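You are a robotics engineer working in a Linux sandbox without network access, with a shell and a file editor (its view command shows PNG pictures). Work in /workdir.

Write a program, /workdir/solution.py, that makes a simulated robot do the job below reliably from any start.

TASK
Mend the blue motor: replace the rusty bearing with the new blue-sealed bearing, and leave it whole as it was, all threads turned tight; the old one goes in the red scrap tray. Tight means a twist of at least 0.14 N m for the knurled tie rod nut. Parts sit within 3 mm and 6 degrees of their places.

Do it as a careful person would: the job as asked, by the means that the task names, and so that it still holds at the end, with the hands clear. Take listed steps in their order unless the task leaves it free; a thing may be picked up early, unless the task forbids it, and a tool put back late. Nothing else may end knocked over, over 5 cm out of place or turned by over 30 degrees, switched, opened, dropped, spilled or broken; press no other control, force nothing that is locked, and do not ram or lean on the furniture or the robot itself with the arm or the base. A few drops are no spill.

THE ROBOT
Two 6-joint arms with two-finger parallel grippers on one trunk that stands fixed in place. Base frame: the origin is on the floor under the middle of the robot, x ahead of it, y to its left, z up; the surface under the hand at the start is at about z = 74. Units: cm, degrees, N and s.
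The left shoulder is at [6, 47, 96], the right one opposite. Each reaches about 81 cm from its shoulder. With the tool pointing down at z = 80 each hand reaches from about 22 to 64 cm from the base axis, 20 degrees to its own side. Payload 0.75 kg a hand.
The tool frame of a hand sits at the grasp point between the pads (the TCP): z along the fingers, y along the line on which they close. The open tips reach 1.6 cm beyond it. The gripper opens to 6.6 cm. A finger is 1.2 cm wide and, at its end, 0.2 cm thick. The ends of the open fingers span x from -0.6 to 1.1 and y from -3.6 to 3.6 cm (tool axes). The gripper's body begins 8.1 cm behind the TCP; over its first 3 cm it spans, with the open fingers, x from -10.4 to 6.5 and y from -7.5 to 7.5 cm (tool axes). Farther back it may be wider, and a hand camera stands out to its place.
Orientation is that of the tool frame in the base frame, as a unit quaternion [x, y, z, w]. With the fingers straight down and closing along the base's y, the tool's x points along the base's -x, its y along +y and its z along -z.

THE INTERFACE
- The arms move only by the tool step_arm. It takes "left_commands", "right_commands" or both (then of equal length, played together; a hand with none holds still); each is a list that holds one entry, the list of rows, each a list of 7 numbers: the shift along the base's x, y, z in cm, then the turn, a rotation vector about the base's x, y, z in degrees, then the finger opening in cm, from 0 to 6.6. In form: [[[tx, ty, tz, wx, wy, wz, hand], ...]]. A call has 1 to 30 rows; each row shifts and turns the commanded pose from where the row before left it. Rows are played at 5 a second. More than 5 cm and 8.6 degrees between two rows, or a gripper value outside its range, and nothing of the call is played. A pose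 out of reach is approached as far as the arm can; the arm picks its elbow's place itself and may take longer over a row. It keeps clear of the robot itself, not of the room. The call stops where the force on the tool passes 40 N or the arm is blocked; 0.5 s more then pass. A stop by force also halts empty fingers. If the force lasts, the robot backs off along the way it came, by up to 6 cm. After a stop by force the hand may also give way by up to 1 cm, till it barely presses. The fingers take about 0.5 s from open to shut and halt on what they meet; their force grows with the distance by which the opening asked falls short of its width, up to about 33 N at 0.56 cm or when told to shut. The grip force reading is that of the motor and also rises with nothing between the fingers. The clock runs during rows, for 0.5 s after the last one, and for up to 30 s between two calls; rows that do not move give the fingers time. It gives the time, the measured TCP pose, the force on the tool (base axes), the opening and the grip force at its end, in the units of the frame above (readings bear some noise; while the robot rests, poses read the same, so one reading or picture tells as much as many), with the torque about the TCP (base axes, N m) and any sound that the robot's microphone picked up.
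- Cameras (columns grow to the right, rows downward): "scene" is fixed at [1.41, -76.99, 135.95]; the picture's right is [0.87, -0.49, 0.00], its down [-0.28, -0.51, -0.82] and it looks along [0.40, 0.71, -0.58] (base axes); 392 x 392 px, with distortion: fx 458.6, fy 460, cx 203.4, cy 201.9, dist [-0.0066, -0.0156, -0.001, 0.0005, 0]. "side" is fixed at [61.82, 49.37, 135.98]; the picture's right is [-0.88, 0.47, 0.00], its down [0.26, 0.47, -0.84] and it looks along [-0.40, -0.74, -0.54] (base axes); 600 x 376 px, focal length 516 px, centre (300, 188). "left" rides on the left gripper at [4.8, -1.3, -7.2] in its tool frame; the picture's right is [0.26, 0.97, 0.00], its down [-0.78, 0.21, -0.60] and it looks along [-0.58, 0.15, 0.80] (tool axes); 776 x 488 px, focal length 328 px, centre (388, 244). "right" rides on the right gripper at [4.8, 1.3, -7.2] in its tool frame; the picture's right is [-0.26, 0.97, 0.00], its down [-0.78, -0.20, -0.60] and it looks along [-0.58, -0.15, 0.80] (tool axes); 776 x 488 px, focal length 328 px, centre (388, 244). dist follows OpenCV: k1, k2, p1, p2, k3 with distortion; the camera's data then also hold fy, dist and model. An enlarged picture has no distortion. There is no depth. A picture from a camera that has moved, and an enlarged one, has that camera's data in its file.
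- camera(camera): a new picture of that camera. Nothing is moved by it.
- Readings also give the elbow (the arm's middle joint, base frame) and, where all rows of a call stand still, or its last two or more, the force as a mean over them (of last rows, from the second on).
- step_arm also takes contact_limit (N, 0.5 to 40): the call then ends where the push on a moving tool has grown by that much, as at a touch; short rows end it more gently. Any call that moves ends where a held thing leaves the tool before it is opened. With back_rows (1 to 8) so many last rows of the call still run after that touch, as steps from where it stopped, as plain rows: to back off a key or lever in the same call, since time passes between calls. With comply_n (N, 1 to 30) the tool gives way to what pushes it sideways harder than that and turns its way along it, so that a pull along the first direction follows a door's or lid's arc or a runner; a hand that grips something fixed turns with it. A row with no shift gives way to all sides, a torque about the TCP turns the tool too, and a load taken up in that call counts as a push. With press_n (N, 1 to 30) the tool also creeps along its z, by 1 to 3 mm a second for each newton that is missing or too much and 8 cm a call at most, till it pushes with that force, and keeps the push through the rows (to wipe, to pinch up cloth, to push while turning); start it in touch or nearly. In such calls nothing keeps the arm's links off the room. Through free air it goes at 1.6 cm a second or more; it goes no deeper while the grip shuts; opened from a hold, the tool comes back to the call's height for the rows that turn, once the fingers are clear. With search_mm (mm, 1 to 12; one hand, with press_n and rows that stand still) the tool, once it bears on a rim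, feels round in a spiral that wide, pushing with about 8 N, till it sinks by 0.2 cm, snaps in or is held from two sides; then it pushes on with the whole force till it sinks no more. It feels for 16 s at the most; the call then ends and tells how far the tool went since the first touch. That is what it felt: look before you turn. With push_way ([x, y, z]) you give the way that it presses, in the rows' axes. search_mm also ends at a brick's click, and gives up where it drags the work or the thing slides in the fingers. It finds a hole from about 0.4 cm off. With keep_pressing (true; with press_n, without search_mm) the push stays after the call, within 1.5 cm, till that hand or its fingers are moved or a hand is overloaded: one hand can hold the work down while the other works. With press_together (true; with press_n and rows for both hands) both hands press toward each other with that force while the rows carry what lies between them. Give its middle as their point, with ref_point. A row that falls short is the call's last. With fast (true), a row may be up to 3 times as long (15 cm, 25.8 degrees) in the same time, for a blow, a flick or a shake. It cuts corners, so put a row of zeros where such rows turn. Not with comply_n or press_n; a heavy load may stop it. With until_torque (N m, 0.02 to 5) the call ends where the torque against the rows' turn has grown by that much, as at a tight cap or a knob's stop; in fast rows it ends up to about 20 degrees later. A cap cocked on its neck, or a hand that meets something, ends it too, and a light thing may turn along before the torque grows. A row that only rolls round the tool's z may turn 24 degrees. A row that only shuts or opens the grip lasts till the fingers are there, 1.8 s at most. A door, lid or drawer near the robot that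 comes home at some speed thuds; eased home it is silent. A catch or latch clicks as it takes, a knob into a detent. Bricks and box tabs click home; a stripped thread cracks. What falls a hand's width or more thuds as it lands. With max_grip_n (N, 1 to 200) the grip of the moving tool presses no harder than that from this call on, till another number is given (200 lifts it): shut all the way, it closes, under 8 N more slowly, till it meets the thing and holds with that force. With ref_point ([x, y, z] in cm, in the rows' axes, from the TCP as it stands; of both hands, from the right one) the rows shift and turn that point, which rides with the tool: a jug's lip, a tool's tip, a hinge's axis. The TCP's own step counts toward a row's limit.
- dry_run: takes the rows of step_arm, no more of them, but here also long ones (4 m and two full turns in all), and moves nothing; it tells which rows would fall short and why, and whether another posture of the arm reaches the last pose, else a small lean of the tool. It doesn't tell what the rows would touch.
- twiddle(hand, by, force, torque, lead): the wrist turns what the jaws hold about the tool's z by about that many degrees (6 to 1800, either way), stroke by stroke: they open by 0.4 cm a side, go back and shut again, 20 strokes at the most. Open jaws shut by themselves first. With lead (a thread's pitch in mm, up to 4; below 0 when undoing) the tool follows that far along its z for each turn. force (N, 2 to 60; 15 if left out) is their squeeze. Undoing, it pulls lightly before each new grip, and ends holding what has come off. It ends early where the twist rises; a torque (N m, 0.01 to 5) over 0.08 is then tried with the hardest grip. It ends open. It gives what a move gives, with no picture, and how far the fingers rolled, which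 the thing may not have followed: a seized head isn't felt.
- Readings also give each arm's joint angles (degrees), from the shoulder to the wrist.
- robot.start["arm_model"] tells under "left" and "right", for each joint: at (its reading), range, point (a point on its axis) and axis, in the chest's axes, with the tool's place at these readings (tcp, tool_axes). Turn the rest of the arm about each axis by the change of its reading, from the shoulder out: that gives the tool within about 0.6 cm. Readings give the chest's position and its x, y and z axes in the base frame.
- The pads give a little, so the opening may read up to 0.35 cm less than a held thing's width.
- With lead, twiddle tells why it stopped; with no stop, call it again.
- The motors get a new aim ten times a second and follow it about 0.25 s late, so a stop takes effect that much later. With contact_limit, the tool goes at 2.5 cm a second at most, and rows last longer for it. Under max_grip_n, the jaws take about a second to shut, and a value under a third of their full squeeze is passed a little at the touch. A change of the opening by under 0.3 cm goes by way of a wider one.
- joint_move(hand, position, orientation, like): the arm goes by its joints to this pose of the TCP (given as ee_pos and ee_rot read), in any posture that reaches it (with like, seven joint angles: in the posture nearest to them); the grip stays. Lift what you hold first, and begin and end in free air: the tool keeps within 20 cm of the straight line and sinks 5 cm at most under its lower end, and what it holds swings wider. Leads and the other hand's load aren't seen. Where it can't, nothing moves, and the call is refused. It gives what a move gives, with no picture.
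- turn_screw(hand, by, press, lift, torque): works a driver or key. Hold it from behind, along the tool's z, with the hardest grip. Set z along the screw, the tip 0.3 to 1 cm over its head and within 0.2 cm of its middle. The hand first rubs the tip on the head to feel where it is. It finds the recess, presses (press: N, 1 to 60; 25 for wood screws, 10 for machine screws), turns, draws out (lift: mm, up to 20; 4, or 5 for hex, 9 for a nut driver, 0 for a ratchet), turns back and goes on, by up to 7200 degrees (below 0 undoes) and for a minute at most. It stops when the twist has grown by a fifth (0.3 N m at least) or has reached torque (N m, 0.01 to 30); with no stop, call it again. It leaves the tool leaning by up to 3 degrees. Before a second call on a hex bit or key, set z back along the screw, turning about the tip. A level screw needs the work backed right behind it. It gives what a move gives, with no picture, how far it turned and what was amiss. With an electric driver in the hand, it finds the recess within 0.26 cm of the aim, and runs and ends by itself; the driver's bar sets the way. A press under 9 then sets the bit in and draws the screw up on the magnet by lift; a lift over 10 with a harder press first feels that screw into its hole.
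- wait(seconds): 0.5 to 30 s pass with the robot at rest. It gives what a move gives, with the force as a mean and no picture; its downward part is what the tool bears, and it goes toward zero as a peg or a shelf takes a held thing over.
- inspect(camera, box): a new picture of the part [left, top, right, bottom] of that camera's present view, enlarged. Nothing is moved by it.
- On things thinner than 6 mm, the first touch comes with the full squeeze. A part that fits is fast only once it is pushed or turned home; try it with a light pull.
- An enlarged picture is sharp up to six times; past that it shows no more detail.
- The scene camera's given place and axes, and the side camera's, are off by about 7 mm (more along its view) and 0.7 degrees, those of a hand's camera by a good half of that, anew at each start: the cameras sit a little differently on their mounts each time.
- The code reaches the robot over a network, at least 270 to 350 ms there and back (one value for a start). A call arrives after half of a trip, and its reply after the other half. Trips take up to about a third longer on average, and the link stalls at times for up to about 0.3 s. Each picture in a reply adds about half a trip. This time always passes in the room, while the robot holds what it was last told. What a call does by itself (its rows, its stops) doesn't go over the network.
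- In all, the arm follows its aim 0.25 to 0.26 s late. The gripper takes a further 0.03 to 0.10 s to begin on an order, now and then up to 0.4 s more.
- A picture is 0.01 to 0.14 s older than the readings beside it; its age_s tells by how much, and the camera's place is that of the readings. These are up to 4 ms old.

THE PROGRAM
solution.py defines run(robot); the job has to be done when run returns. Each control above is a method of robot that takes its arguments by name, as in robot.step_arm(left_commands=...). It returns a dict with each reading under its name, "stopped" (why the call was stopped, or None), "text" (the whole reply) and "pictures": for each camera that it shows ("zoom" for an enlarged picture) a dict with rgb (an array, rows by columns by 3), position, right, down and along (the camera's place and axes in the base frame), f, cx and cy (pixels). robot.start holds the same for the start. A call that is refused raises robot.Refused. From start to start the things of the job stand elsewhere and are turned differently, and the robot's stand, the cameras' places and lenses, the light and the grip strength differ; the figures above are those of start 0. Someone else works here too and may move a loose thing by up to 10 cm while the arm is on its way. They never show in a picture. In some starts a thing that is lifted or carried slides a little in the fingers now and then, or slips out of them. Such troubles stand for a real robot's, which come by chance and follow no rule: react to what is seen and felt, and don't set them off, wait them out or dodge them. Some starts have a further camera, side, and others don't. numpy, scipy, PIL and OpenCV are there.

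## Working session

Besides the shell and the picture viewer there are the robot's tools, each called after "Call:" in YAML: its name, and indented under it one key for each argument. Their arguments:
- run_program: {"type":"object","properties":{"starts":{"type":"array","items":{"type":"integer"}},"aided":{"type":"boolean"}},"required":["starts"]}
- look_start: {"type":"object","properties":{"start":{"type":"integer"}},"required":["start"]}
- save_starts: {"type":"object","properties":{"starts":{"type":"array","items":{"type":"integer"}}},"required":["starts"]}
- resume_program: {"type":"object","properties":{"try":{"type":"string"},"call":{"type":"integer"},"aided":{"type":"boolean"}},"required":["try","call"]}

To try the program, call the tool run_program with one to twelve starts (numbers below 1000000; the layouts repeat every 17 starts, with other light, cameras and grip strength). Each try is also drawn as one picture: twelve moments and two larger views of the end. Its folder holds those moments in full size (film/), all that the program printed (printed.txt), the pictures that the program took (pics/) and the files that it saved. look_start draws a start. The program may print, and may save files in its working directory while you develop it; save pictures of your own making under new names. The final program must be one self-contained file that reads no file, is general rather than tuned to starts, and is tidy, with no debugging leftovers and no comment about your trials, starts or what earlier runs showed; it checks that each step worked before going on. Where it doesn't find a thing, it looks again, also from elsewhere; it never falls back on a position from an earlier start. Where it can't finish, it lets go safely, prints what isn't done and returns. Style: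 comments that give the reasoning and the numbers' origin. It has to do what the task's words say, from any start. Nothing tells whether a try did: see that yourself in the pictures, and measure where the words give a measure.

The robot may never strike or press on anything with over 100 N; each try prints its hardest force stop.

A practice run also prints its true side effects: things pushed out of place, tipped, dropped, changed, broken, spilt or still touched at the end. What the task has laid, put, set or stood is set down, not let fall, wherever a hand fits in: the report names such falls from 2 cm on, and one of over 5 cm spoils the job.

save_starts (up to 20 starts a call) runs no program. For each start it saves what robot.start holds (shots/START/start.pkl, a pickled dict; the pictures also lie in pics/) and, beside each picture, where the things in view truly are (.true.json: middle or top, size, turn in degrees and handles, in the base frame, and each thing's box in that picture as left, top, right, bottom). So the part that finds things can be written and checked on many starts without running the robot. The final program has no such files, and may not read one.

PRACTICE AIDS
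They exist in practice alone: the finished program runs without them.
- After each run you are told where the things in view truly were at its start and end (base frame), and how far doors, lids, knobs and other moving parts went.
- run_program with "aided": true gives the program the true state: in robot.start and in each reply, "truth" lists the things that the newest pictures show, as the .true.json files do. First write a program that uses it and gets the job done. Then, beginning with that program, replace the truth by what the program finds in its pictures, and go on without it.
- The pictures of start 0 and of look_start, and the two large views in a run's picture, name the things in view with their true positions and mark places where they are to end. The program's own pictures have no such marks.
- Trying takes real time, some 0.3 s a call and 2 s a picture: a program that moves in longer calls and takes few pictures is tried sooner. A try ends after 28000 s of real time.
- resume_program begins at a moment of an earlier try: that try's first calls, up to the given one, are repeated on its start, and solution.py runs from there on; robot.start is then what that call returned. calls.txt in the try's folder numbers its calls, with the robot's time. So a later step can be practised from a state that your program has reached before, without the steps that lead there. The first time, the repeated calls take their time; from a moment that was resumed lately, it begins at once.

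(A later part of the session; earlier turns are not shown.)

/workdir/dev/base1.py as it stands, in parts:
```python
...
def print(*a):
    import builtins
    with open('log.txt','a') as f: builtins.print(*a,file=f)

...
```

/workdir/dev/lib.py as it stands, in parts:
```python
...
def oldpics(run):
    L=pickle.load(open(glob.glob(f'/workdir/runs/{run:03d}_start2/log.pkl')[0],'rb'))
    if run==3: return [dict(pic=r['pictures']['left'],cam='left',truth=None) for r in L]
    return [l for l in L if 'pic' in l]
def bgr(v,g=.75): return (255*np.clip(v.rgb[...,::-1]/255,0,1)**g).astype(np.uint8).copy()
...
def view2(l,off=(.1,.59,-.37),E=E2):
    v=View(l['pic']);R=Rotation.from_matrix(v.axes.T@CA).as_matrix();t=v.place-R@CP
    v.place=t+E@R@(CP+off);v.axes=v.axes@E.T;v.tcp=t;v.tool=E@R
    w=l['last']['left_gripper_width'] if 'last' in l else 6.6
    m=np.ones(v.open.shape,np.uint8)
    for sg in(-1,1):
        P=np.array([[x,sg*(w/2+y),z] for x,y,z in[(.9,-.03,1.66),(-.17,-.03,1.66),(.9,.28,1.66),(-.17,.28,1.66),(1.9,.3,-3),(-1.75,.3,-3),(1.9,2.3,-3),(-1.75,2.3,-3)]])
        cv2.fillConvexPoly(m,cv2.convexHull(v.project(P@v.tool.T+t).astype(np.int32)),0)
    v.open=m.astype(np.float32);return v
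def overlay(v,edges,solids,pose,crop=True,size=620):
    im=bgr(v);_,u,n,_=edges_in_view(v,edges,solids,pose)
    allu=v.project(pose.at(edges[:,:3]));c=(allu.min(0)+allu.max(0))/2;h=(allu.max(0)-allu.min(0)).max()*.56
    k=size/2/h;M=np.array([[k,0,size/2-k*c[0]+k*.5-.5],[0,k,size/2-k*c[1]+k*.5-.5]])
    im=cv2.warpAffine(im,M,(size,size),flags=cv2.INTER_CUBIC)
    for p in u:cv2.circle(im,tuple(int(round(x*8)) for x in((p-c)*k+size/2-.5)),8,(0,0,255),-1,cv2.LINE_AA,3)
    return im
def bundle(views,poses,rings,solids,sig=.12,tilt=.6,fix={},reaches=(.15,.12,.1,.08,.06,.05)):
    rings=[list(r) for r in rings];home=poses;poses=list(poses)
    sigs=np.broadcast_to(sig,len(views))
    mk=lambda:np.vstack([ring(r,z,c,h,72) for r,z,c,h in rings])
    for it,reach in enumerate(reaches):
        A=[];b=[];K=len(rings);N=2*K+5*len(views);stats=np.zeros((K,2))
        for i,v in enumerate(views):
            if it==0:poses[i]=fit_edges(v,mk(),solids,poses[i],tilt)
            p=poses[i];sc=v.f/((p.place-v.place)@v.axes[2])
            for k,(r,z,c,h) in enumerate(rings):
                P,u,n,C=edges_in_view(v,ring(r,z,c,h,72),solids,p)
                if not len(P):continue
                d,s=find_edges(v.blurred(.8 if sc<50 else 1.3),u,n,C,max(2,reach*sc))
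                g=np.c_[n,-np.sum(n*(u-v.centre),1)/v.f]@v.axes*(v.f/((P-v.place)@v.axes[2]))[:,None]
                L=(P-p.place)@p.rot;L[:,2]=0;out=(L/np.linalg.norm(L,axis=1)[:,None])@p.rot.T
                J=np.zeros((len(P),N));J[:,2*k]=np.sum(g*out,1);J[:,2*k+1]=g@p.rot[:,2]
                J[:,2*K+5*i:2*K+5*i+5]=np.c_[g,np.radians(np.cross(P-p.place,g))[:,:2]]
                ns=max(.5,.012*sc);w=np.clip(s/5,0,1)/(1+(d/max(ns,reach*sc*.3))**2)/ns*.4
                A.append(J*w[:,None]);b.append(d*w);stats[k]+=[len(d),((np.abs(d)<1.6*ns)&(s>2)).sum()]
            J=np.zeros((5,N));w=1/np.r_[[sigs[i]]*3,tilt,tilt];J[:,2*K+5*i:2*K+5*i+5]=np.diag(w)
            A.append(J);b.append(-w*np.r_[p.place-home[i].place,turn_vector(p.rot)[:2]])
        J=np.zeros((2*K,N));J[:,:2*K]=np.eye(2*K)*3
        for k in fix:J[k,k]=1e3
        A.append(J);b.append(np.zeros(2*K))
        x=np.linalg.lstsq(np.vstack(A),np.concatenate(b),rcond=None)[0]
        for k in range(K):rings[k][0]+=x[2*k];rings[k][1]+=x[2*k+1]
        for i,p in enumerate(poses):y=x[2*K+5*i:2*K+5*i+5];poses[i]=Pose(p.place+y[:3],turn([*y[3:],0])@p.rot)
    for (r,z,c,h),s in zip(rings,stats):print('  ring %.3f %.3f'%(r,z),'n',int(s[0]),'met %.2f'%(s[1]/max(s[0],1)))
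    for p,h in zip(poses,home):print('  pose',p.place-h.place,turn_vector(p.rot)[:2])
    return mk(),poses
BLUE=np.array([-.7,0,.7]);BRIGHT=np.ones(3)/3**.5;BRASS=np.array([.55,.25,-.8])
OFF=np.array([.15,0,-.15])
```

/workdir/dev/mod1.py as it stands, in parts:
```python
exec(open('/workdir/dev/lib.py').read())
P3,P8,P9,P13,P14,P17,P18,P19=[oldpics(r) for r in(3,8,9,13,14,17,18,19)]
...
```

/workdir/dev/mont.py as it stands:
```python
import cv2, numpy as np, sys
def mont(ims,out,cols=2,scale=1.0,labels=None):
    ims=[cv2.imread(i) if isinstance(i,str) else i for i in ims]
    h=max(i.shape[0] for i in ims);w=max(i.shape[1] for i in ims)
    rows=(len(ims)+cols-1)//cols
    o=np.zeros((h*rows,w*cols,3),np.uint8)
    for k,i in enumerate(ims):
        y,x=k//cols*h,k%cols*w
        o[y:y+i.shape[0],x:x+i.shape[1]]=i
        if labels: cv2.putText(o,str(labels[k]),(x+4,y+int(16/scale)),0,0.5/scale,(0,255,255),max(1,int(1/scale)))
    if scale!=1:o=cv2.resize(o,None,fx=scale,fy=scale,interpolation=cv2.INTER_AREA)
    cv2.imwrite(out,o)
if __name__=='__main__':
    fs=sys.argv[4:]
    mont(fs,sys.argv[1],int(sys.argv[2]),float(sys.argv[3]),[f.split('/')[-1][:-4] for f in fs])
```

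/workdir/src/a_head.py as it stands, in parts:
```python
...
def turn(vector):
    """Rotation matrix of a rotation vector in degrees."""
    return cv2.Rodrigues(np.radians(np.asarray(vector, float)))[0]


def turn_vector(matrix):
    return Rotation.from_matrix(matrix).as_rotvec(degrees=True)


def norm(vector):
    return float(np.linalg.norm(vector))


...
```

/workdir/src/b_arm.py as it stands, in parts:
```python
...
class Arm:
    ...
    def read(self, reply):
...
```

View /tmp/m.png

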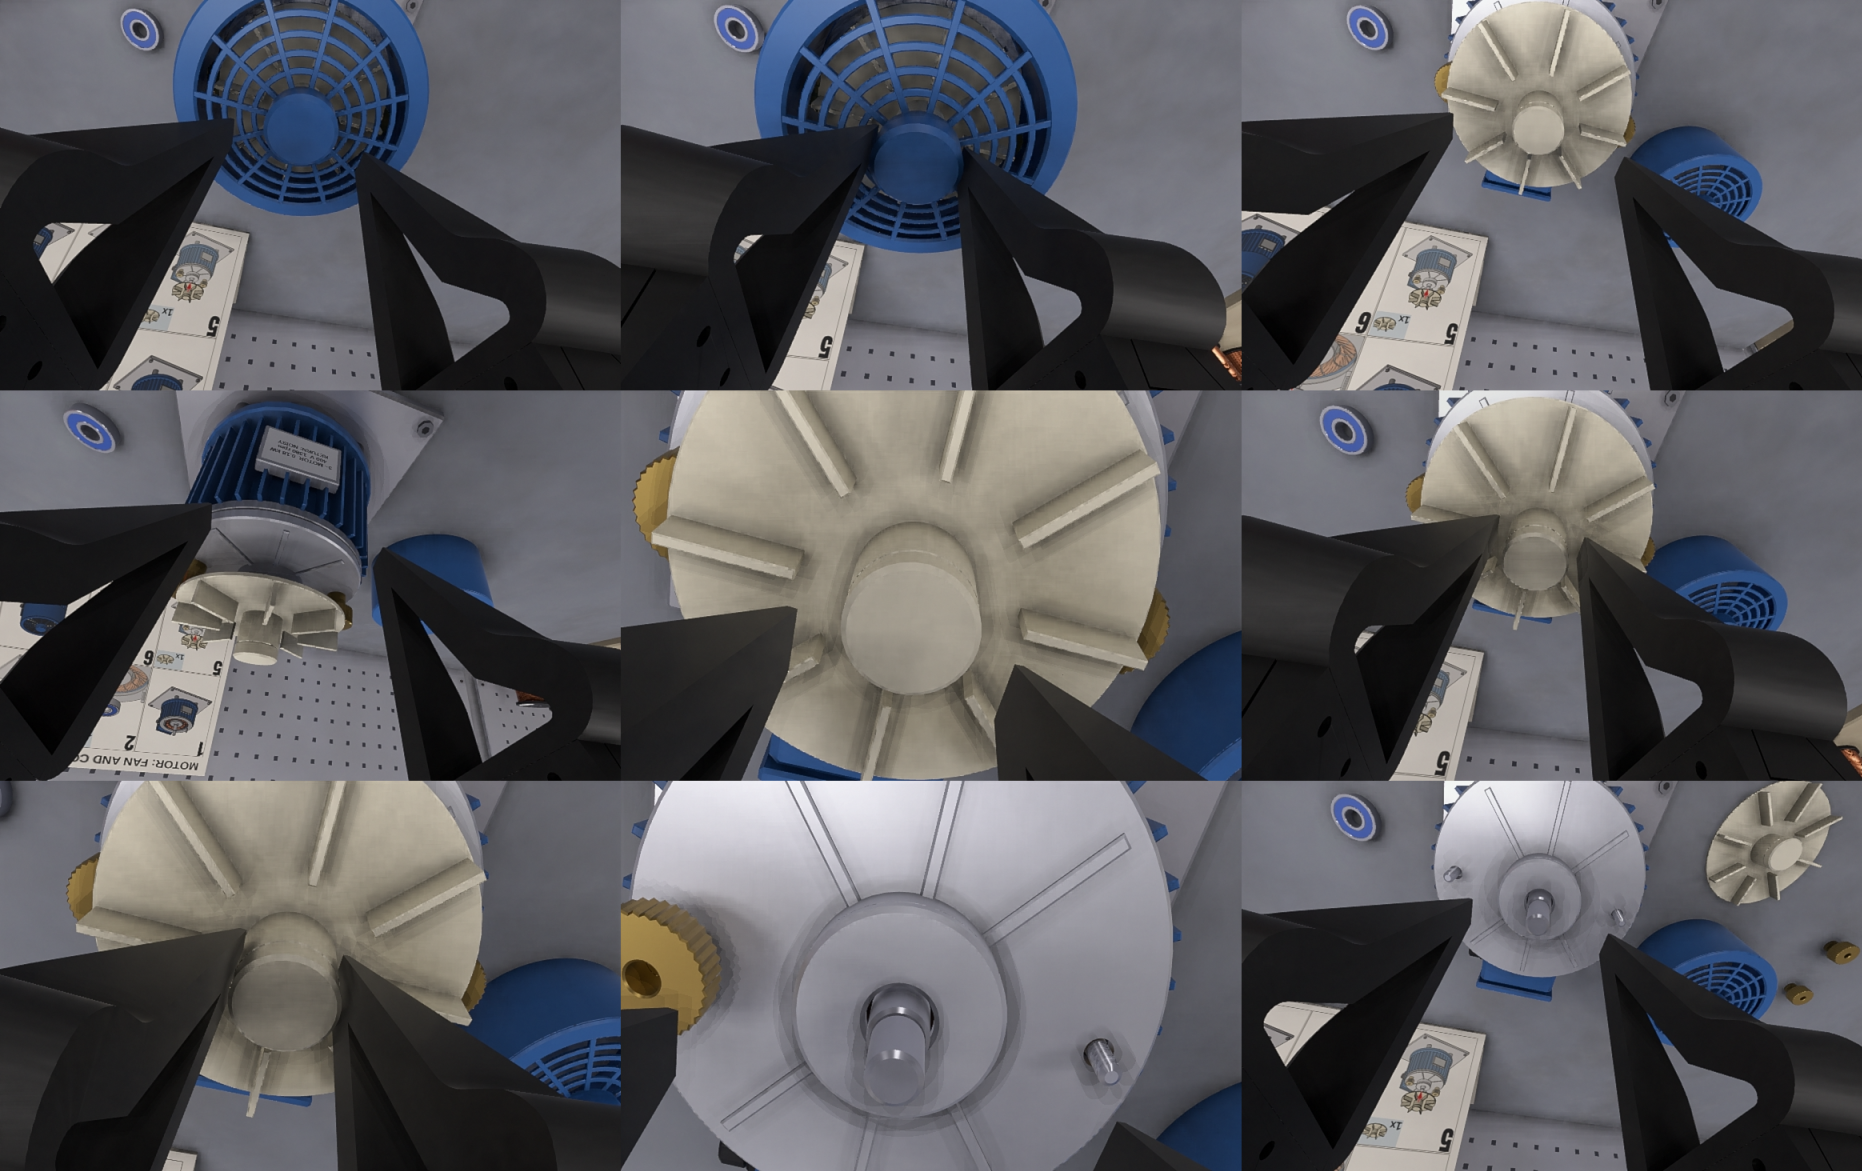

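```bash
cd /workdir && cat > src/c_view.py <<'E'
class Pose:
    """A frame: for a part, the middle of its foot with z along its axis."""

    def __init__(self, place, rot=np.eye(3), quality=1.0):
        self.place, self.rot, self.quality = np.array(place, float), rot, quality

    def at(self, points):
        return np.asarray(points, float) @ self.rot.T + self.place

    def __matmul__(self, inner):
        return Pose(self.at(inner.place), self.rot @ inner.rot, inner.quality)

    def inverse(self):
        return Pose(-self.place @ self.rot, self.rot.T)

    def shifted(self, shift):
        return Pose(self.place + shift, self.rot, self.quality)

    def spun(self, angle):
        return Pose(self.place, self.rot @ turn(UP * angle), self.quality)

    def tilt(self):
        return float(np.degrees(np.arccos(np.clip(self.rot[2, 2], -1.0, 1.0))))

    def levelling(self):
        """The least turn that stands this frame upright."""
        axis = np.cross(self.rot[:, 2], UP)
        return turn(axis / max(norm(axis), 1e-9) * self.tilt())


def camera_pose(picture):
    axes = np.array([picture["right"], picture["down"], picture["along"]], float)
    return Pose(picture["position"], Rotation.from_matrix(axes.T).as_matrix())


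class View:
    """A picture with its camera. The fixed cameras' distortion is about a pixel and is left out."""

    def __init__(self, picture, camera=None):
        camera = camera or camera_pose(picture)
        self.rgb = np.asarray(picture["rgb"], np.float32)
        self.place, self.axes = camera.place, camera.rot.T
        self.f, self.centre = float(picture["f"]), np.array([picture["cx"], picture["cy"]], float)
        self.open = np.ones(self.rgb.shape[:2], np.float32)
        self.blurs = {}

    def project(self, points):
        local = (points - self.place) @ self.axes.T
        return self.centre + self.f * local[..., :2] / np.maximum(local[..., 2:], 0.5)

    def blurred(self, sigma):
        if sigma not in self.blurs:
            self.blurs[sigma] = cv2.GaussianBlur(self.rgb, (0, 0), sigma)
        return self.blurs[sigma]

    def cover(self, corners):
        """Leave out what a convex body hides."""
        hull = cv2.convexHull(self.project(corners).astype(np.int32))
        cv2.fillConvexPoly(self.open, hull, 0.0)

    def shows(self, pixels):
        return sample(self.open, pixels, 0.0) > 0.99

    def tone(self, weights):
        """A mix of the colours' logarithms: its steps don't depend on brightness or colour cast."""
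        tone = np.log(self.blurred(0.8) + 6.0) @ np.asarray(weights, np.float32)
        return np.where(self.open > 0, tone, np.float32("nan"))


def sample(image, pixels, outside=None):
    """Values of an image between its pixels."""
    flat = pixels.reshape(-1, 2) - 0.5
    grid = np.zeros((-(-len(flat) // 512) * 512, 2), np.float32)
    grid[:len(flat)] = np.clip(flat, -9.0, 2000.0)
    border = cv2.BORDER_REPLICATE if outside is None else cv2.BORDER_CONSTANT
    values = cv2.remap(image, grid.reshape(-1, 512, 2), None, cv2.INTER_LINEAR,
                       borderMode=border, borderValue=outside or 0.0)
    return values.reshape(len(grid), -1)[:len(flat)].reshape(pixels.shape[:-1] + image.shape[2:])


def grid(middle, reaches, step):
    """Points round a middle, as far as the reaches along x, y and z."""
    counts = np.ceil(np.asarray(reaches) / step)
    axes = [np.arange(-count, count + 1) for count in counts]
    return middle + np.stack(np.meshgrid(*axes, indexing="ij"), -1).reshape(-1, 3) * step


def scan(views, weights, inner, outer, places):
    """For each place, how clearly the tone drops from an outline's inner points to its outer ones."""
    score = np.zeros(len(places))
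    for view in views:
        tone = view.tone(weights)
        for pair in zip(inner, outer):
            high, low = (sample(tone, view.project(places + point), np.nan) for point in pair)
            step = np.nan_to_num(high - low)
            score += np.clip(step, -1.0, 1.0) + 0.05 * np.clip(step, 0.0, 2.0)
    return score / len(inner)


def find_edges(image, pixels, normals, contrasts, reach):
    """Offset and strength of the best edge along each normal."""
    steps = np.arange(-reach - 1.5, reach + 1.51, 0.5)
    profile = sample(image, pixels[:, None] + normals[:, None] * steps[:, None])
    slope, steps = profile[:, 2:] - profile[:, :-2], steps[1:-1]
    strength = np.where(contrasts.any(1)[:, None], np.einsum("nsc,nc->ns", slope, contrasts),
                        np.linalg.norm(slope, axis=2))
    peaks = (strength[:, 1:-1] >= strength[:, :-2]) & (strength[:, 1:-1] >= strength[:, 2:])
    best = np.argmax(strength[:, 1:-1] * peaks * np.exp(-0.5 * (steps[1:-1] / (0.7 * reach)) ** 2), axis=1)
    rows = np.arange(len(best))
    before, peak, after = (strength[rows, best + k] for k in range(3))
    fine = np.clip(0.25 * (before - after) / np.minimum(before - 2 * peak + after, -1e-6), -0.5, 0.5)
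    return steps[best + 1] + fine, peak * peaks[rows, best]
E
python3 - <<'E'
s=open('/workdir/src/d_fit.py').read()
s=s[s.index('ANY = np.zeros(3)'):]
s=s.replace('''ANY = np.zeros(3)
''','''ANY = np.zeros(3)
BRIGHT = np.ones(3) / 3 ** 0.5
BLUE = np.array([-0.6, 0.0, 0.8])
YELLOW = np.array([0.55, 0.25, -0.8])
CLEAR_EDGE = 5.0
''').replace('\n\nCLEAR_EDGE = 5.0\n','\n',1) if False else s
open('/workdir/src/d_fit.py','w').write(s)
E
cat > src/d_fit.py <<'E'
ANY = np.zeros(3)
BRIGHT = np.ones(3) / 3 ** 0.5
BLUE = np.array([-0.6, 0.0, 0.8])
YELLOW = np.array([0.55, 0.25, -0.8])
NEAR, FAR, BOTH = 1, -1, 0
CLEAR_EDGE = 5.0


def circle(radius, height, count):
    angles = (np.arange(count) + 0.25) * 2 * np.pi / count
    return np.c_[radius * np.cos(angles), radius * np.sin(angles), np.full(count, float(height))]


def ring(radius, height, contrast=ANY, half=BOTH, count=48, middle=(0.0, 0.0)):
    """A level circular edge; contrast is the change of colour across it, going outward."""
    out = circle(1.0, 0.0, count)
    return np.c_[out * radius + [*middle, height], np.cross(UP, out), out, np.tile([*contrast, half], (count, 1))]


def line(start, end, out, contrast=ANY, count=6):
    """A straight edge; contrast is the change of colour across it, going the way of out."""
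    start, end = np.array(start, float), np.array(end, float)
    rest = np.r_[(end - start) / norm(end - start), out, contrast, BOTH]
    return np.c_[np.linspace(start, end, count), np.tile(rest, (count, 1))]


def spokes(inner, outer, width, height, contrast, angles, count=6):
    """Both edges of the tops of radial bars."""
    edges = np.vstack([line([inner, side * width / 2, height], [outer, side * width / 2, height], [0, side, 0],
                            contrast, count) for side in (-1, 1)])
    return np.vstack([np.c_[(edges[:, :9].reshape(-1, 3) @ turn(UP * angle).T).reshape(-1, 9), edges[:, 9:]]
                      for angle in angles])


def hidden(points, eye, solids):
    """Which points lie behind one of the upright cylinders (radius, foot, top) on the part's axis."""
    behind = np.zeros(len(points), bool)
    way = eye - points
    for radius, foot, top in solids:
        ends = np.sort((np.array([foot + 0.02, top - 0.02]) - points[:, 2:]) / way[:, 2:], axis=1).clip(0.0, 1.0)
        nearest = -np.sum(points[:, :2] * way[:, :2], axis=1) / np.sum(way[:, :2] ** 2, axis=1)
        nearest = points[:, :2] + way[:, :2] * nearest.clip(ends[:, 0], ends[:, 1])[:, None]
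        behind |= (ends[:, 1] > ends[:, 0]) & (np.linalg.norm(nearest, axis=1) < radius)
    return behind


def edges_in_view(view, edges, solids, pose):
    """The edge points that the picture should show: place, pixel, normal in the picture, contrast."""
    points = pose.at(edges[:, :3])
    pixels = view.project(points)
    along = view.project(points + 0.01 * edges[:, 3:6] @ pose.rot.T) - pixels
    out = view.project(points + 0.01 * edges[:, 6:9] @ pose.rot.T) - pixels
    normals = along[:, ::-1] * [1.0, -1.0] / np.maximum(np.linalg.norm(along, axis=1), 1e-9)[:, None]
    normals *= np.sign(np.sum(normals * out, axis=1))[:, None]
    eye = pose.inverse().at(view.place)
    facing = np.sum((eye - edges[:, :3]) * edges[:, 6:9], axis=1) * edges[:, 12] >= 0
    seen = facing & view.shows(pixels) & ~hidden(edges[:, :3], eye, solids)
    return points[seen], pixels[seen], normals[seen], edges[seen, 9:12]


def fit_edges(view, edges, solids, guess, tilt_doubt, yaw_doubt=5.0, first_reach=0.25):
    """Pull a model's edges onto the picture's. The quality is the share of them that met one."""
    pose = Pose(guess.place, guess.rot, 0.0)
    scale = view.f / max((pose.at(edges[:, :3].mean(axis=0)) - view.place) @ view.axes[2], 3.0)
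    image = view.blurred(0.8 if scale < 50 else 1.3)
    noise = max(0.5, 0.012 * scale)
    doubts = np.array([1.0, 1.0, 1.0, tilt_doubt, tilt_doubt, yaw_doubt])
    for reach in np.geomspace(first_reach, 0.06, 7):
        points, pixels, normals, contrasts = edges_in_view(view, edges, solids, pose)
        if len(points) < 20:
            return Pose(pose.place, pose.rot, 0.0)
        offsets, strengths = find_edges(image, pixels, normals, contrasts, max(2.0, reach * scale))
        depths = (points - view.place) @ view.axes[2]
        sideways = np.sum(normals * (pixels - view.centre), axis=1) / view.f
        slopes = np.c_[normals, -sideways] @ view.axes * (view.f / depths)[:, None]
        jacobian = np.c_[slopes, np.radians(np.cross(points - pose.place, slopes))]
        drift = np.r_[pose.place - guess.place, turn_vector(pose.rot @ guess.rot.T)]
        step = np.zeros(6)
        for width in np.geomspace(max(noise, 0.4 * reach * scale), max(noise, 0.12 * reach * scale), 5):
            weights = np.clip(strengths / CLEAR_EDGE, 0.0, 1.0) / (1 + ((offsets - jacobian @ step) / width) ** 2) ** 2
            weights *= 30.0 / len(points) / noise ** 2
            step = np.linalg.solve(jacobian.T @ (jacobian * weights[:, None]) + np.diag(doubts ** -2),
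                                   jacobian.T @ (weights * offsets) - drift / doubts ** 2)
        met = (np.abs(offsets - jacobian @ step) < 1.6 * noise) & (strengths > 0.4 * CLEAR_EDGE)
        pose = Pose(pose.place + step[:3], turn(step[3:]) @ pose.rot, met.sum() / max(len(met), 0.3 * len(edges)))
    return pose


def best_spin(view, marks, solids, pose, angles):
    """The turn about its own axis that lays a part's marks on the picture's edges."""
    def clearness(angle):
        _, pixels, normals, contrasts = edges_in_view(view, marks, solids, pose.spun(angle))
        if not len(pixels):
            return 0.0
        return np.clip(find_edges(view.blurred(0.8), pixels, normals, contrasts, 1.0)[1], 0.0, 2 * CLEAR_EDGE).sum()
    return pose.spun(max(angles, key=clearness))


def finger_edges(width):
    """The outline of both fingers as the hand's camera sees it, in the tool frame."""
    edges = []
    for side in (-1, 1):
        pad = side * (width / 2 + 0.01)
        near, far, back = np.array([[0.837, pad, 1.6], [-0.109, pad, 1.6], [0.837, pad + side * 0.223, 1.6]])
        up_pad, up_back = np.array([[-0.338, side * 0.088, -1.0], [0.209, side * 0.415, -1.0]])
        edges += [line(0.85 * near + 0.15 * far, 0.15 * near + 0.85 * far, [0, -side * 0.7, 0.7], BRIGHT, 8),
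                  line(far + 0.1 * up_pad, far + 2.5 * up_pad, [-0.7, -side * 0.7, 0], BRIGHT, 14),
                  line(back + 0.1 * up_back, back + 1.6 * up_back, [0.7, side * 0.7, 0], BRIGHT, 12)]
    return np.vstack(edges)


def finger_corners(width, side):
    """Corners of a convex body round one finger, in the tool frame."""
    corners = [(0.9, -0.03, 1.66), (-0.17, -0.03, 1.66), (0.9, 0.28, 1.66), (-0.17, 0.28, 1.66),
               (1.9, 0.3, -3.0), (-1.75, 0.3, -3.0), (1.9, 2.3, -3.0), (-1.75, 2.3, -3.0),
               (2.2, 5.5, -5.5), (-2.2, 5.5, -5.5)]
    return np.array([(x, side * (width / 2 + y), z) for x, y, z in corners])


def find_camera(picture, stated, width):
    """Where the hand's camera truly sits in the tool frame, from the fingers in its picture."""
    view, edges = View(picture, stated), finger_edges(width)
    view.rgb = np.clip(view.rgb.max(axis=2, keepdims=True), 35.0, 90.0).repeat(3, axis=2)
    places = grid(np.zeros(3), [1.2, 1.2, 1.2], 0.1)
    across = 0.15 * edges[:, 6:9]
    score = scan([view], -BRIGHT, edges[:, :3] - across, edges[:, :3] + across, places)
    fingers = fit_edges(view, edges, [], Pose(places[np.argmax(score)]), 0.2, 0.2, 0.15)
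    return Pose(*vars(fingers.inverse() @ stated).values())
E
python3 - <<'E'
s=open('/workdir/src/d_fit.py').read()
s=s.replace("    return Pose(*vars(fingers.inverse() @ stated).values())\n","    camera = fingers.inverse() @ stated\n    return Pose(camera.place, camera.rot, fingers.quality)\n")
open('/workdir/src/d_fit.py','w').write(s)
s=open('/workdir/dev/lib.py').read()
s=s[:s.index('def bundle')]
s=s.replace("cv2.fillConvexPoly(m,cv2.convexHull(v.project(P@v.tool.T+t).astype(np.int32)),0)","cv2.fillConvexPoly(m,cv2.convexHull(v.project(finger_corners(w,sg)@v.tool.T+t).astype(np.int32)),0)")
s+="OFF=np.array([.15,0,-.15])\n"
open('/workdir/dev/lib.py','w').write(s)
E
cat > /tmp/a.py <<'E'
exec(open('/workdir/dev/lib.py').read())
import time
ims=[]
for s in range(17):
    st=pickle.load(open(f'shots/{s}/start.pkl','rb'))
    for side in('left','right'):
        tool=Pose(st[side+'_ee_pos'],Rotation.from_quat(st[side+'_ee_rot']).as_matrix());p=st['pictures'][side]
        stated=tool.inverse()@camera_pose(p);t=time.time();w=st[side+'_gripper_width']
        c=find_camera(p,stated,w);print(s,side,stated.place,c.place-stated.place,turn_vector(c.rot@stated.rot.T),'%.2f'%c.quality,'%.2f'%(time.time()-t))
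        v=View(p,c)
        for sg in(-1,1):v.cover(finger_corners(w,sg))
        im=bgr(v);im[v.open==0,1]+=40
        for u in v.project(finger_edges(w)[:,:3]):cv2.circle(im,tuple(int(a) for a in u),1,(0,0,255),-1)
        if s in(1,6):ims.append(im)
mont(ims,'/tmp/m.png',2,1)
print(st['pictures']['left']['right'].tolist(),st['left_ee_rot'])
E
python3 /tmp/a.py
```

```text
0 left [ 4.84 -1.36 -7.28] [ 0.07 -0.42  0.02] [ 0.01 -0.03  0.06] 0.94 0.25
0 right [ 4.87  1.29 -7.33] [ 0.19 -0.27 -0.1 ] [-0.1   0.    0.14] 1.00 0.32
1 left [ 4.79 -1.32 -7.23] [0.12 0.32 0.33] [-0.22 -0.07  0.32] 1.00 0.31
1 right [ 4.82  1.24 -7.33] [ 0.63 -0.1  -0.44] [-0.04 -0.03  0.06] 1.00 0.29
2 left [ 4.87 -1.32 -7.25] [ 0.05  0.6  -0.4 ] [ 0.11  0.01 -0.21] 0.97 0.21
2 right [ 4.86  1.28 -7.31] [-0.56  0.3   0.33] [ 0.01 -0.05 -0.04] 0.93 0.21
3 left [ 4.85 -1.3  -7.26] [-0.09 -0.13  0.18] [-0.09 -0.05  0.15] 0.97 0.22
3 right [ 4.85  1.31 -7.29] [-0.01 -0.27 -0.49] [-0.16 -0.03  0.33] 0.99 0.26
4 left [ 4.86 -1.26 -7.25] [-0.34 -0.03  0.71] [ 0.14 -0.01 -0.25] 0.96 0.24
4 right [ 4.83  1.29 -7.34] [-0.08  0.07  0.04] [-0.31  0.    0.43] 0.99 0.32
5 left [ 4.84 -1.24 -7.26] [-0.05 -0.11 -0.24] [-0.09 -0.02  0.15] 0.99 0.29
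5 right [ 4.82  1.29 -7.32] [-0.79 -0.14  1.34] [ 0.02 -0.05 -0.01] 0.99 0.38
6 left [ 4.85 -1.32 -7.22] [ 0.02  0.43 -0.  ] [-0.15 -0.03  0.29] 1.00 0.29
6 right [ 4.83  1.25 -7.32] [-0.03 -0.04 -0.09] [ 0.09 -0.   -0.11] 0.96 0.25
7 left [ 4.85 -1.24 -7.23] [-0.27 -0.17 -0.06] [ 0.05 -0.06 -0.02] 0.94 0.28
7 right [ 4.8   1.28 -7.33] [0.18 0.2  0.57] [-0.15  0.04  0.22] 0.99 0.31
8 left [ 4.82 -1.33 -7.26] [ 0.29 -0.55 -0.3 ] [ 0.03 -0.02  0.04] 1.00 0.38
8 right [ 4.91  1.29 -7.24] [-0.17 -0.37 -0.58] [ 0.21  0.02 -0.38] 0.94 0.38
9 left [ 4.81 -1.32 -7.23] [-0.16  0.24  0.49] [ 0.01  0.05 -0.01] 1.00 0.39
9 right [ 4.86  1.26 -7.3 ] [0.56 0.52 0.04] [-0.09 -0.01  0.09] 1.00 0.36
10 left [ 4.85 -1.25 -7.22] [-0.03 -0.15  0.04] [ 0.04  0.   -0.11] 0.99 0.33
10 right [ 4.86  1.32 -7.32] [ 0.69 -0.44 -0.57] [-0.05 -0.01  0.09] 0.96 0.32
11 left [ 4.83 -1.31 -7.26] [-0.06  0.22  0.85] [ 0.09  0.01 -0.07] 0.94 0.33
11 right [ 4.88  1.27 -7.32] [0.06 0.5  0.37] [-0.11 -0.01  0.08] 1.00 0.30
12 left [ 4.83 -1.23 -7.25] [-0.18 -0.17  0.21] [ 0.16  0.   -0.26] 1.00 0.47
12 right [ 4.8   1.36 -7.33] [ 0.16  0.22 -0.23] [-0.05  0.   -0.06] 0.96 0.39
13 left [ 4.78 -1.26 -7.26] [ 0.14 -0.04 -0.02] [ 0.05 -0.02 -0.05] 0.99 0.36
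13 right [ 4.79  1.24 -7.3 ] [-0.01 -0.28  0.14] [-0.07  0.    0.19] 1.00 0.37
14 left [ 4.85 -1.24 -7.23] [0.18 0.02 0.49] [ 0.12 -0.01 -0.22] 1.00 0.26
14 right [ 4.79  1.3  -7.31] [0.13 0.23 0.07] [-0.1  -0.02  0.19] 1.00 0.24
15 left [ 4.87 -1.3  -7.23] [-0.19 -0.37  0.03] [ 0.01 -0.05  0.05] 1.00 0.30
15 right [ 4.84  1.3  -7.3 ] [ 0.19  0.48 -0.16] [-0.11  0.01  0.24] 0.94 0.34
16 left [ 4.8  -1.32 -7.24] [-0.05 -0.18  0.17] [ 0.07 -0.04 -0.14] 0.99 0.32
16 right [ 4.82  1.26 -7.34] [-0.41  0.34 -0.07] [-0.05 -0.04  0.08] 1.00 0.34
[-0.252, 0.9676, 0.0132] [0.002, 1.0, 0.005, -0.006]
```

View /tmp/m.png

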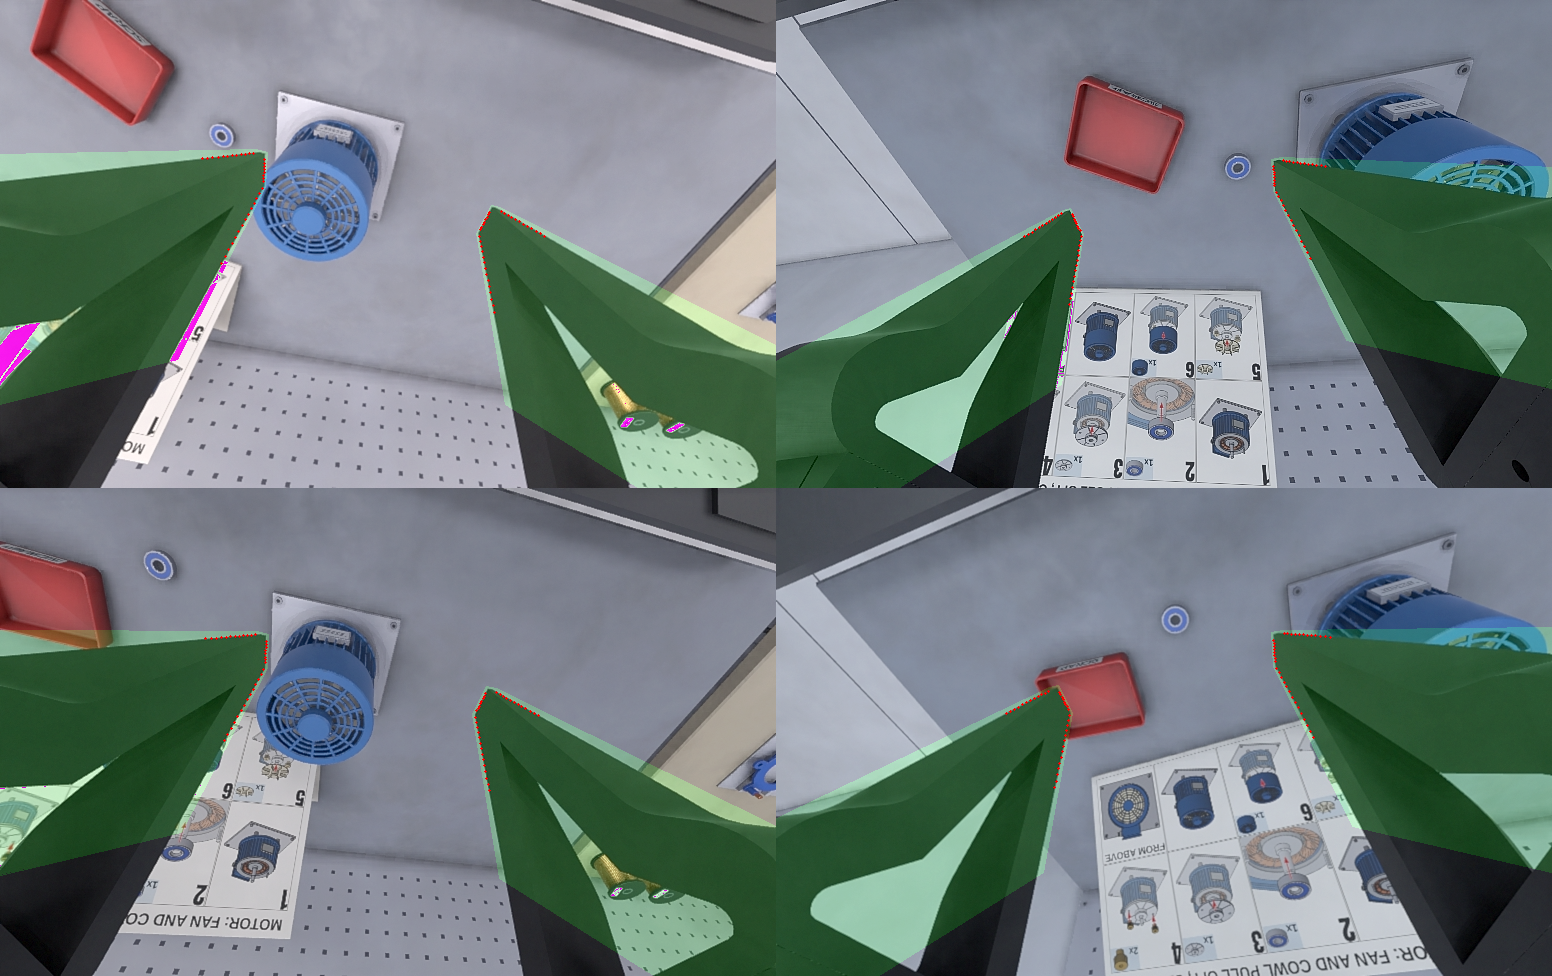

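```bash
cd /workdir && python3 - <<'E'
s=open('/workdir/src/d_fit.py').read()
s=s.replace("(2.2, 5.5, -5.5), (-2.2, 5.5, -5.5)]","(2.0, 5.5, -5.5), (-4.0, 5.5, -5.5), (-3.6, 0.45, -6.5)]").replace("[1.2, 1.2, 1.2], 0.1)","[1.5, 1.2, 1.8], 0.1)")
open('/workdir/src/d_fit.py','w').write(s)
E
cat > dev/pfit.py <<'E'
# generic fit of model parameters + poses over many views
def pfit(model,x0,views,poses,solids,sig=.12,tilt=.5,yaw=3,prior=.3,reaches=(.15,.12,.1,.08,.06,.05),groups=None,quiet=False):
    x=np.array(x0,float);home=poses;poses=list(poses);K=len(x);prior=np.broadcast_to(prior,K)
    for it,reach in enumerate(reaches):
        N=K+6*len(views);H=np.zeros((N,N));g_=np.zeros(N);parts=model(x);E=np.vstack(parts);lab=np.concatenate([[i]*len(p) for i,p in enumerate(parts)])
        D=[(np.vstack(model(x+1e-3*np.eye(K)[k]))[:,:3]-E[:,:3])/1e-3 for k in range(K)];stats=np.zeros((len(parts),4))
        for i,v in enumerate(views):
            if it==0:poses[i]=fit_edges(v,E,solids,poses[i],tilt)
            p=poses[i];sc=v.f/((p.at(E[:,:3].mean(0))-v.place)@v.axes[2])
            P,u,n,C=edges_in_view(v,E,solids,p)
            allP=p.at(E[:,:3]);idx=np.array([np.argmin(np.abs(allP-q).sum(1)+1e3*np.abs(E[:,9:12]-c).sum(1)) for q,c in zip(P,C)],int)
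            if len(idx)>10:
                d,s=find_edges(v.blurred(.8 if sc<50 else 1.3),u,n,C,max(2,reach*sc))
                g=np.c_[n,-np.sum(n*(u-v.centre),1)/v.f]@v.axes*(v.f/((P-v.place)@v.axes[2]))[:,None]
                J=np.c_[np.array([np.sum(g*(Dk[idx]@p.rot.T),1) for Dk in D]).T,g,np.radians(np.cross(P-p.place,g))]
                ns=max(.5,.012*sc);w=np.clip(s/5,0,1)/(1+(d/max(ns,reach*sc*.3))**2)**2/ns**2*.16
                ii=np.r_[:K,K+6*i:K+6*i+6];H[np.ix_(ii,ii)]+=J.T@(J*w[:,None]);g_[ii]+=J.T@(w*d)
                for k in range(len(parts)):
                    m=lab[idx]==k;ok=(np.abs(d[m])<1.6*ns)&(s[m]>2);stats[k]+=[m.sum(),ok.sum(),np.clip(s[m],0,50).sum(),0]
            w=1/np.array([sig,sig,sig,tilt,tilt,yaw])**2;ii=np.arange(K+6*i,K+6*i+6);H[ii,ii]+=w
            g_[ii]-=w*np.r_[p.place-home[i].place,turn_vector(p.rot@home[i].rot.T)]
        H[np.arange(K),np.arange(K)]+=1/prior**2;g_[:K]-=(x-x0)/prior**2
        y=np.linalg.solve(H,g_);x=x+y[:K]
        for i,p in enumerate(poses):z=y[K+6*i:K+6*i+6];poses[i]=Pose(p.place+z[:3],turn(z[3:])@p.rot)
    print('  x',np.round(x,3).tolist());print('  sd',np.round(np.sqrt(np.diag(np.linalg.inv(H))[:K]),3).tolist())
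    print('  parts',[(int(s[0]),round(s[1]/max(s[0],1),2),round(s[2]/max(s[0],1),1)) for s in stats.tolist()])
    if not quiet:
        for p,h in zip(poses,home):print('  pose',p.place-h.place,turn_vector(p.rot@h.rot.T))
    return x,np.vstack(model(x)),poses
E
cat > /tmp/a.py <<'E'
exec(open('/workdir/dev/lib.py').read());exec(open('/workdir/dev/pfit.py').read())
P3,P8,P9,P13,P14,P17,P18,P19=[oldpics(r) for r in(3,8,9,13,14,17,18,19)]
ims=[]
def go(name,ls,ps,model,x0,solids,show,yaw0=90,**k):
    print(name);V=[view2(l,off=(.08,.6,-.39)) for l in ls]
    x,e,poses=pfit(model,x0,V,[Pose(np.array(p)+OFF).spun(yaw0) for p in ps],solids,**k)
    for i in show:ims.append(overlay(V[i],e,solids,poses[i]))
ls=[P3[i] for i in(2,4,5,8)]+P8[1:4]
def cowl(x):
    r=[ring(x[0],x[1],-BLUE,FAR),ring(x[2],x[3],BLUE,NEAR)]
    for k in range(4):r+=[ring(x[4]+k*x[5]-x[6],x[7],BLUE,NEAR,36),ring(x[4]+k*x[5]+x[6],x[7],-BLUE,FAR,36)]
    return r+[spokes(2.68,4.07,x[8],x[7],-BLUE,range(0,360,30),3)]
go('cowl',ls,[(37,15,83.6)]*len(ls),cowl,[6,6.44,4.97,6.2,2.32,.695,.11,6.5,.2],[(1.6,6.3,7.8)],[4,6],sig=.2)
ls=P8[5:8]+P9[0:3]
def fan(x):return [ring(x[0],x[1],-YELLOW,FAR),ring(x[0],x[2],-YELLOW,NEAR),ring(x[3],x[4]),spokes(2.3,4.4,x[5],x[6],-BRIGHT,range(0,360,45))]
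go('fan',ls,[(37,15,86.9)]*6,fan,[4.79,.25,.1,1.117,2.7,.18,1.45],[(1.05,0,2.7)],[1,3])
ls=[P13[4],P13[5],P13[2],P17[0],P17[1],P17[2],P14[9],P9[7],P18[1],P9[6]]
def shield(x):return [ring(x[0],x[1],ANY,FAR),ring(x[0],0,ANY,NEAR),ring(x[2],x[3],ANY,FAR),ring(x[2],x[3],ANY,NEAR),ring(x[4],x[3],BRIGHT,NEAR),spokes(2.5,4.8,x[5],x[6],BRIGHT,(45,90,135,225,270,315)),ring(x[7],x[1],BRIGHT,count=12,middle=(4.5,0)),ring(x[7],x[1],BRIGHT,count=12,middle=(-4.5,0))]
go('shield',ls,[(37,15,84)]*8+[(26.9,45.2,74),(37,15,84)],shield,[5.61,.57,2.075,1.95,.76,.36,.7,.3],[(2.0,0,1.95),(.52,2,5)],[1,8])
mont(ims,'/tmp/m.png',3,1)
E
python3 /tmp/a.py
```

```text
cowl
  x [5.991, 6.466, 4.953, 6.237, 2.318, 0.694, 0.116, 6.528, 0.259]
  sd [0.053, 0.129, 0.048, 0.181, 0.021, 0.006, 0.003, 0.129, 0.006]
  parts [(225, 0.95, 12.2), (23, 0.96, 11.9), (90, 0.99, 12.1), (146, 0.93, 10.8), (79, 1.0, 14.6), (166, 0.99, 13.4), (64, 0.98, 15.9), (176, 0.99, 15.0), (47, 1.0, 16.6), (197, 0.99, 15.8), (476, 0.98, 16.0)]
  pose [ 0.08 -0.01  0.09] [-0.05 -0.33  0.04]
  pose [-0.01  0.02 -0.02] [-0.02 -0.37 -0.07]
  pose [ 0.05 -0.02 -0.02] [-0.24 -0.34 -0.16]
  pose [-0.07 -0.04 -0.02] [ 0.13 -0.05  0.05]
  pose [ 0.03 -0.02  0.  ] [ 0.02 -0.24  0.01]
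  pose [ 0.01 -0.02 -0.  ] [-0.03 -0.46 -0.24]
  pose [ 0.01 -0.02  0.  ] [-0.08 -0.52 -0.47]
fan
  x [4.766, 0.348, 0.053, 1.104, 2.791, 0.187, 1.425]
  sd [0.03, 0.083, 0.09, 0.008, 0.069, 0.005, 0.075]
  parts [(180, 0.66, 5.5), (38, 0.63, 4.3), (275, 0.6, 20.9), (452, 0.81, 30.6)]
  pose [ 0.05 -0.03  0.04] [-0.05 -0.26 -0.03]
  pose [-0.01 -0.01 -0.  ] [-0.09 -0.28 -0.38]
  pose [0.02 0.03 0.11] [-0.03  0.01  1.24]
  pose [-0.02 -0.02 -0.04] [-0.18 -0.26 -0.39]
  pose [-0.06  0.01 -0.04] [-0.03 -0.24 -0.56]
  pose [-0.05  0.01 -0.05] [-0.15 -0.3  -0.52]
shield
  x [5.623, 0.56, 2.1, 1.875, 0.76, 0.345, 0.662, 0.327]
  sd [0.011, 0.037, 0.005, 0.034, 0.3, 0.007, 0.036, 0.007]
  parts [(237, 0.64, 30.3), (29, 0.48, 23.1), (412, 0.72, 15.4), (0, 0.0, 0.0), (0, 0.0, 0.0), (548, 0.34, 10.7), (92, 0.52, 21.0), (99, 0.28, 13.3)]
  pose [ 0.03 -0.01  0.04] [-0.04 -0.18 -0.35]
  pose [0.   0.03 0.03] [-0.12 -0.19 -0.33]
  pose [ 0.03 -0.07  0.01] [-0.11 -0.14  0.04]
  pose [ 0.11 -0.04 -0.01] [-0.15 -0.13  0.26]
  pose [0.05 0.01 0.02] [-0.11 -0.21 -0.15]
  pose [-0.01  0.06  0.01] [-0.05 -0.32 -0.29]
  pose [ 0.03 -0.    0.04] [-0.14 -0.1  -0.14]
  pose [ 0.04 -0.02  0.02] [-0.16  0.04  1.42]
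  pose [-0.1   0.03 -0.17] [-0.2   0.29 -0.83]
  pose [ 0.01 -0.    0.02] [-0.06 -0.23 -0.48]
```

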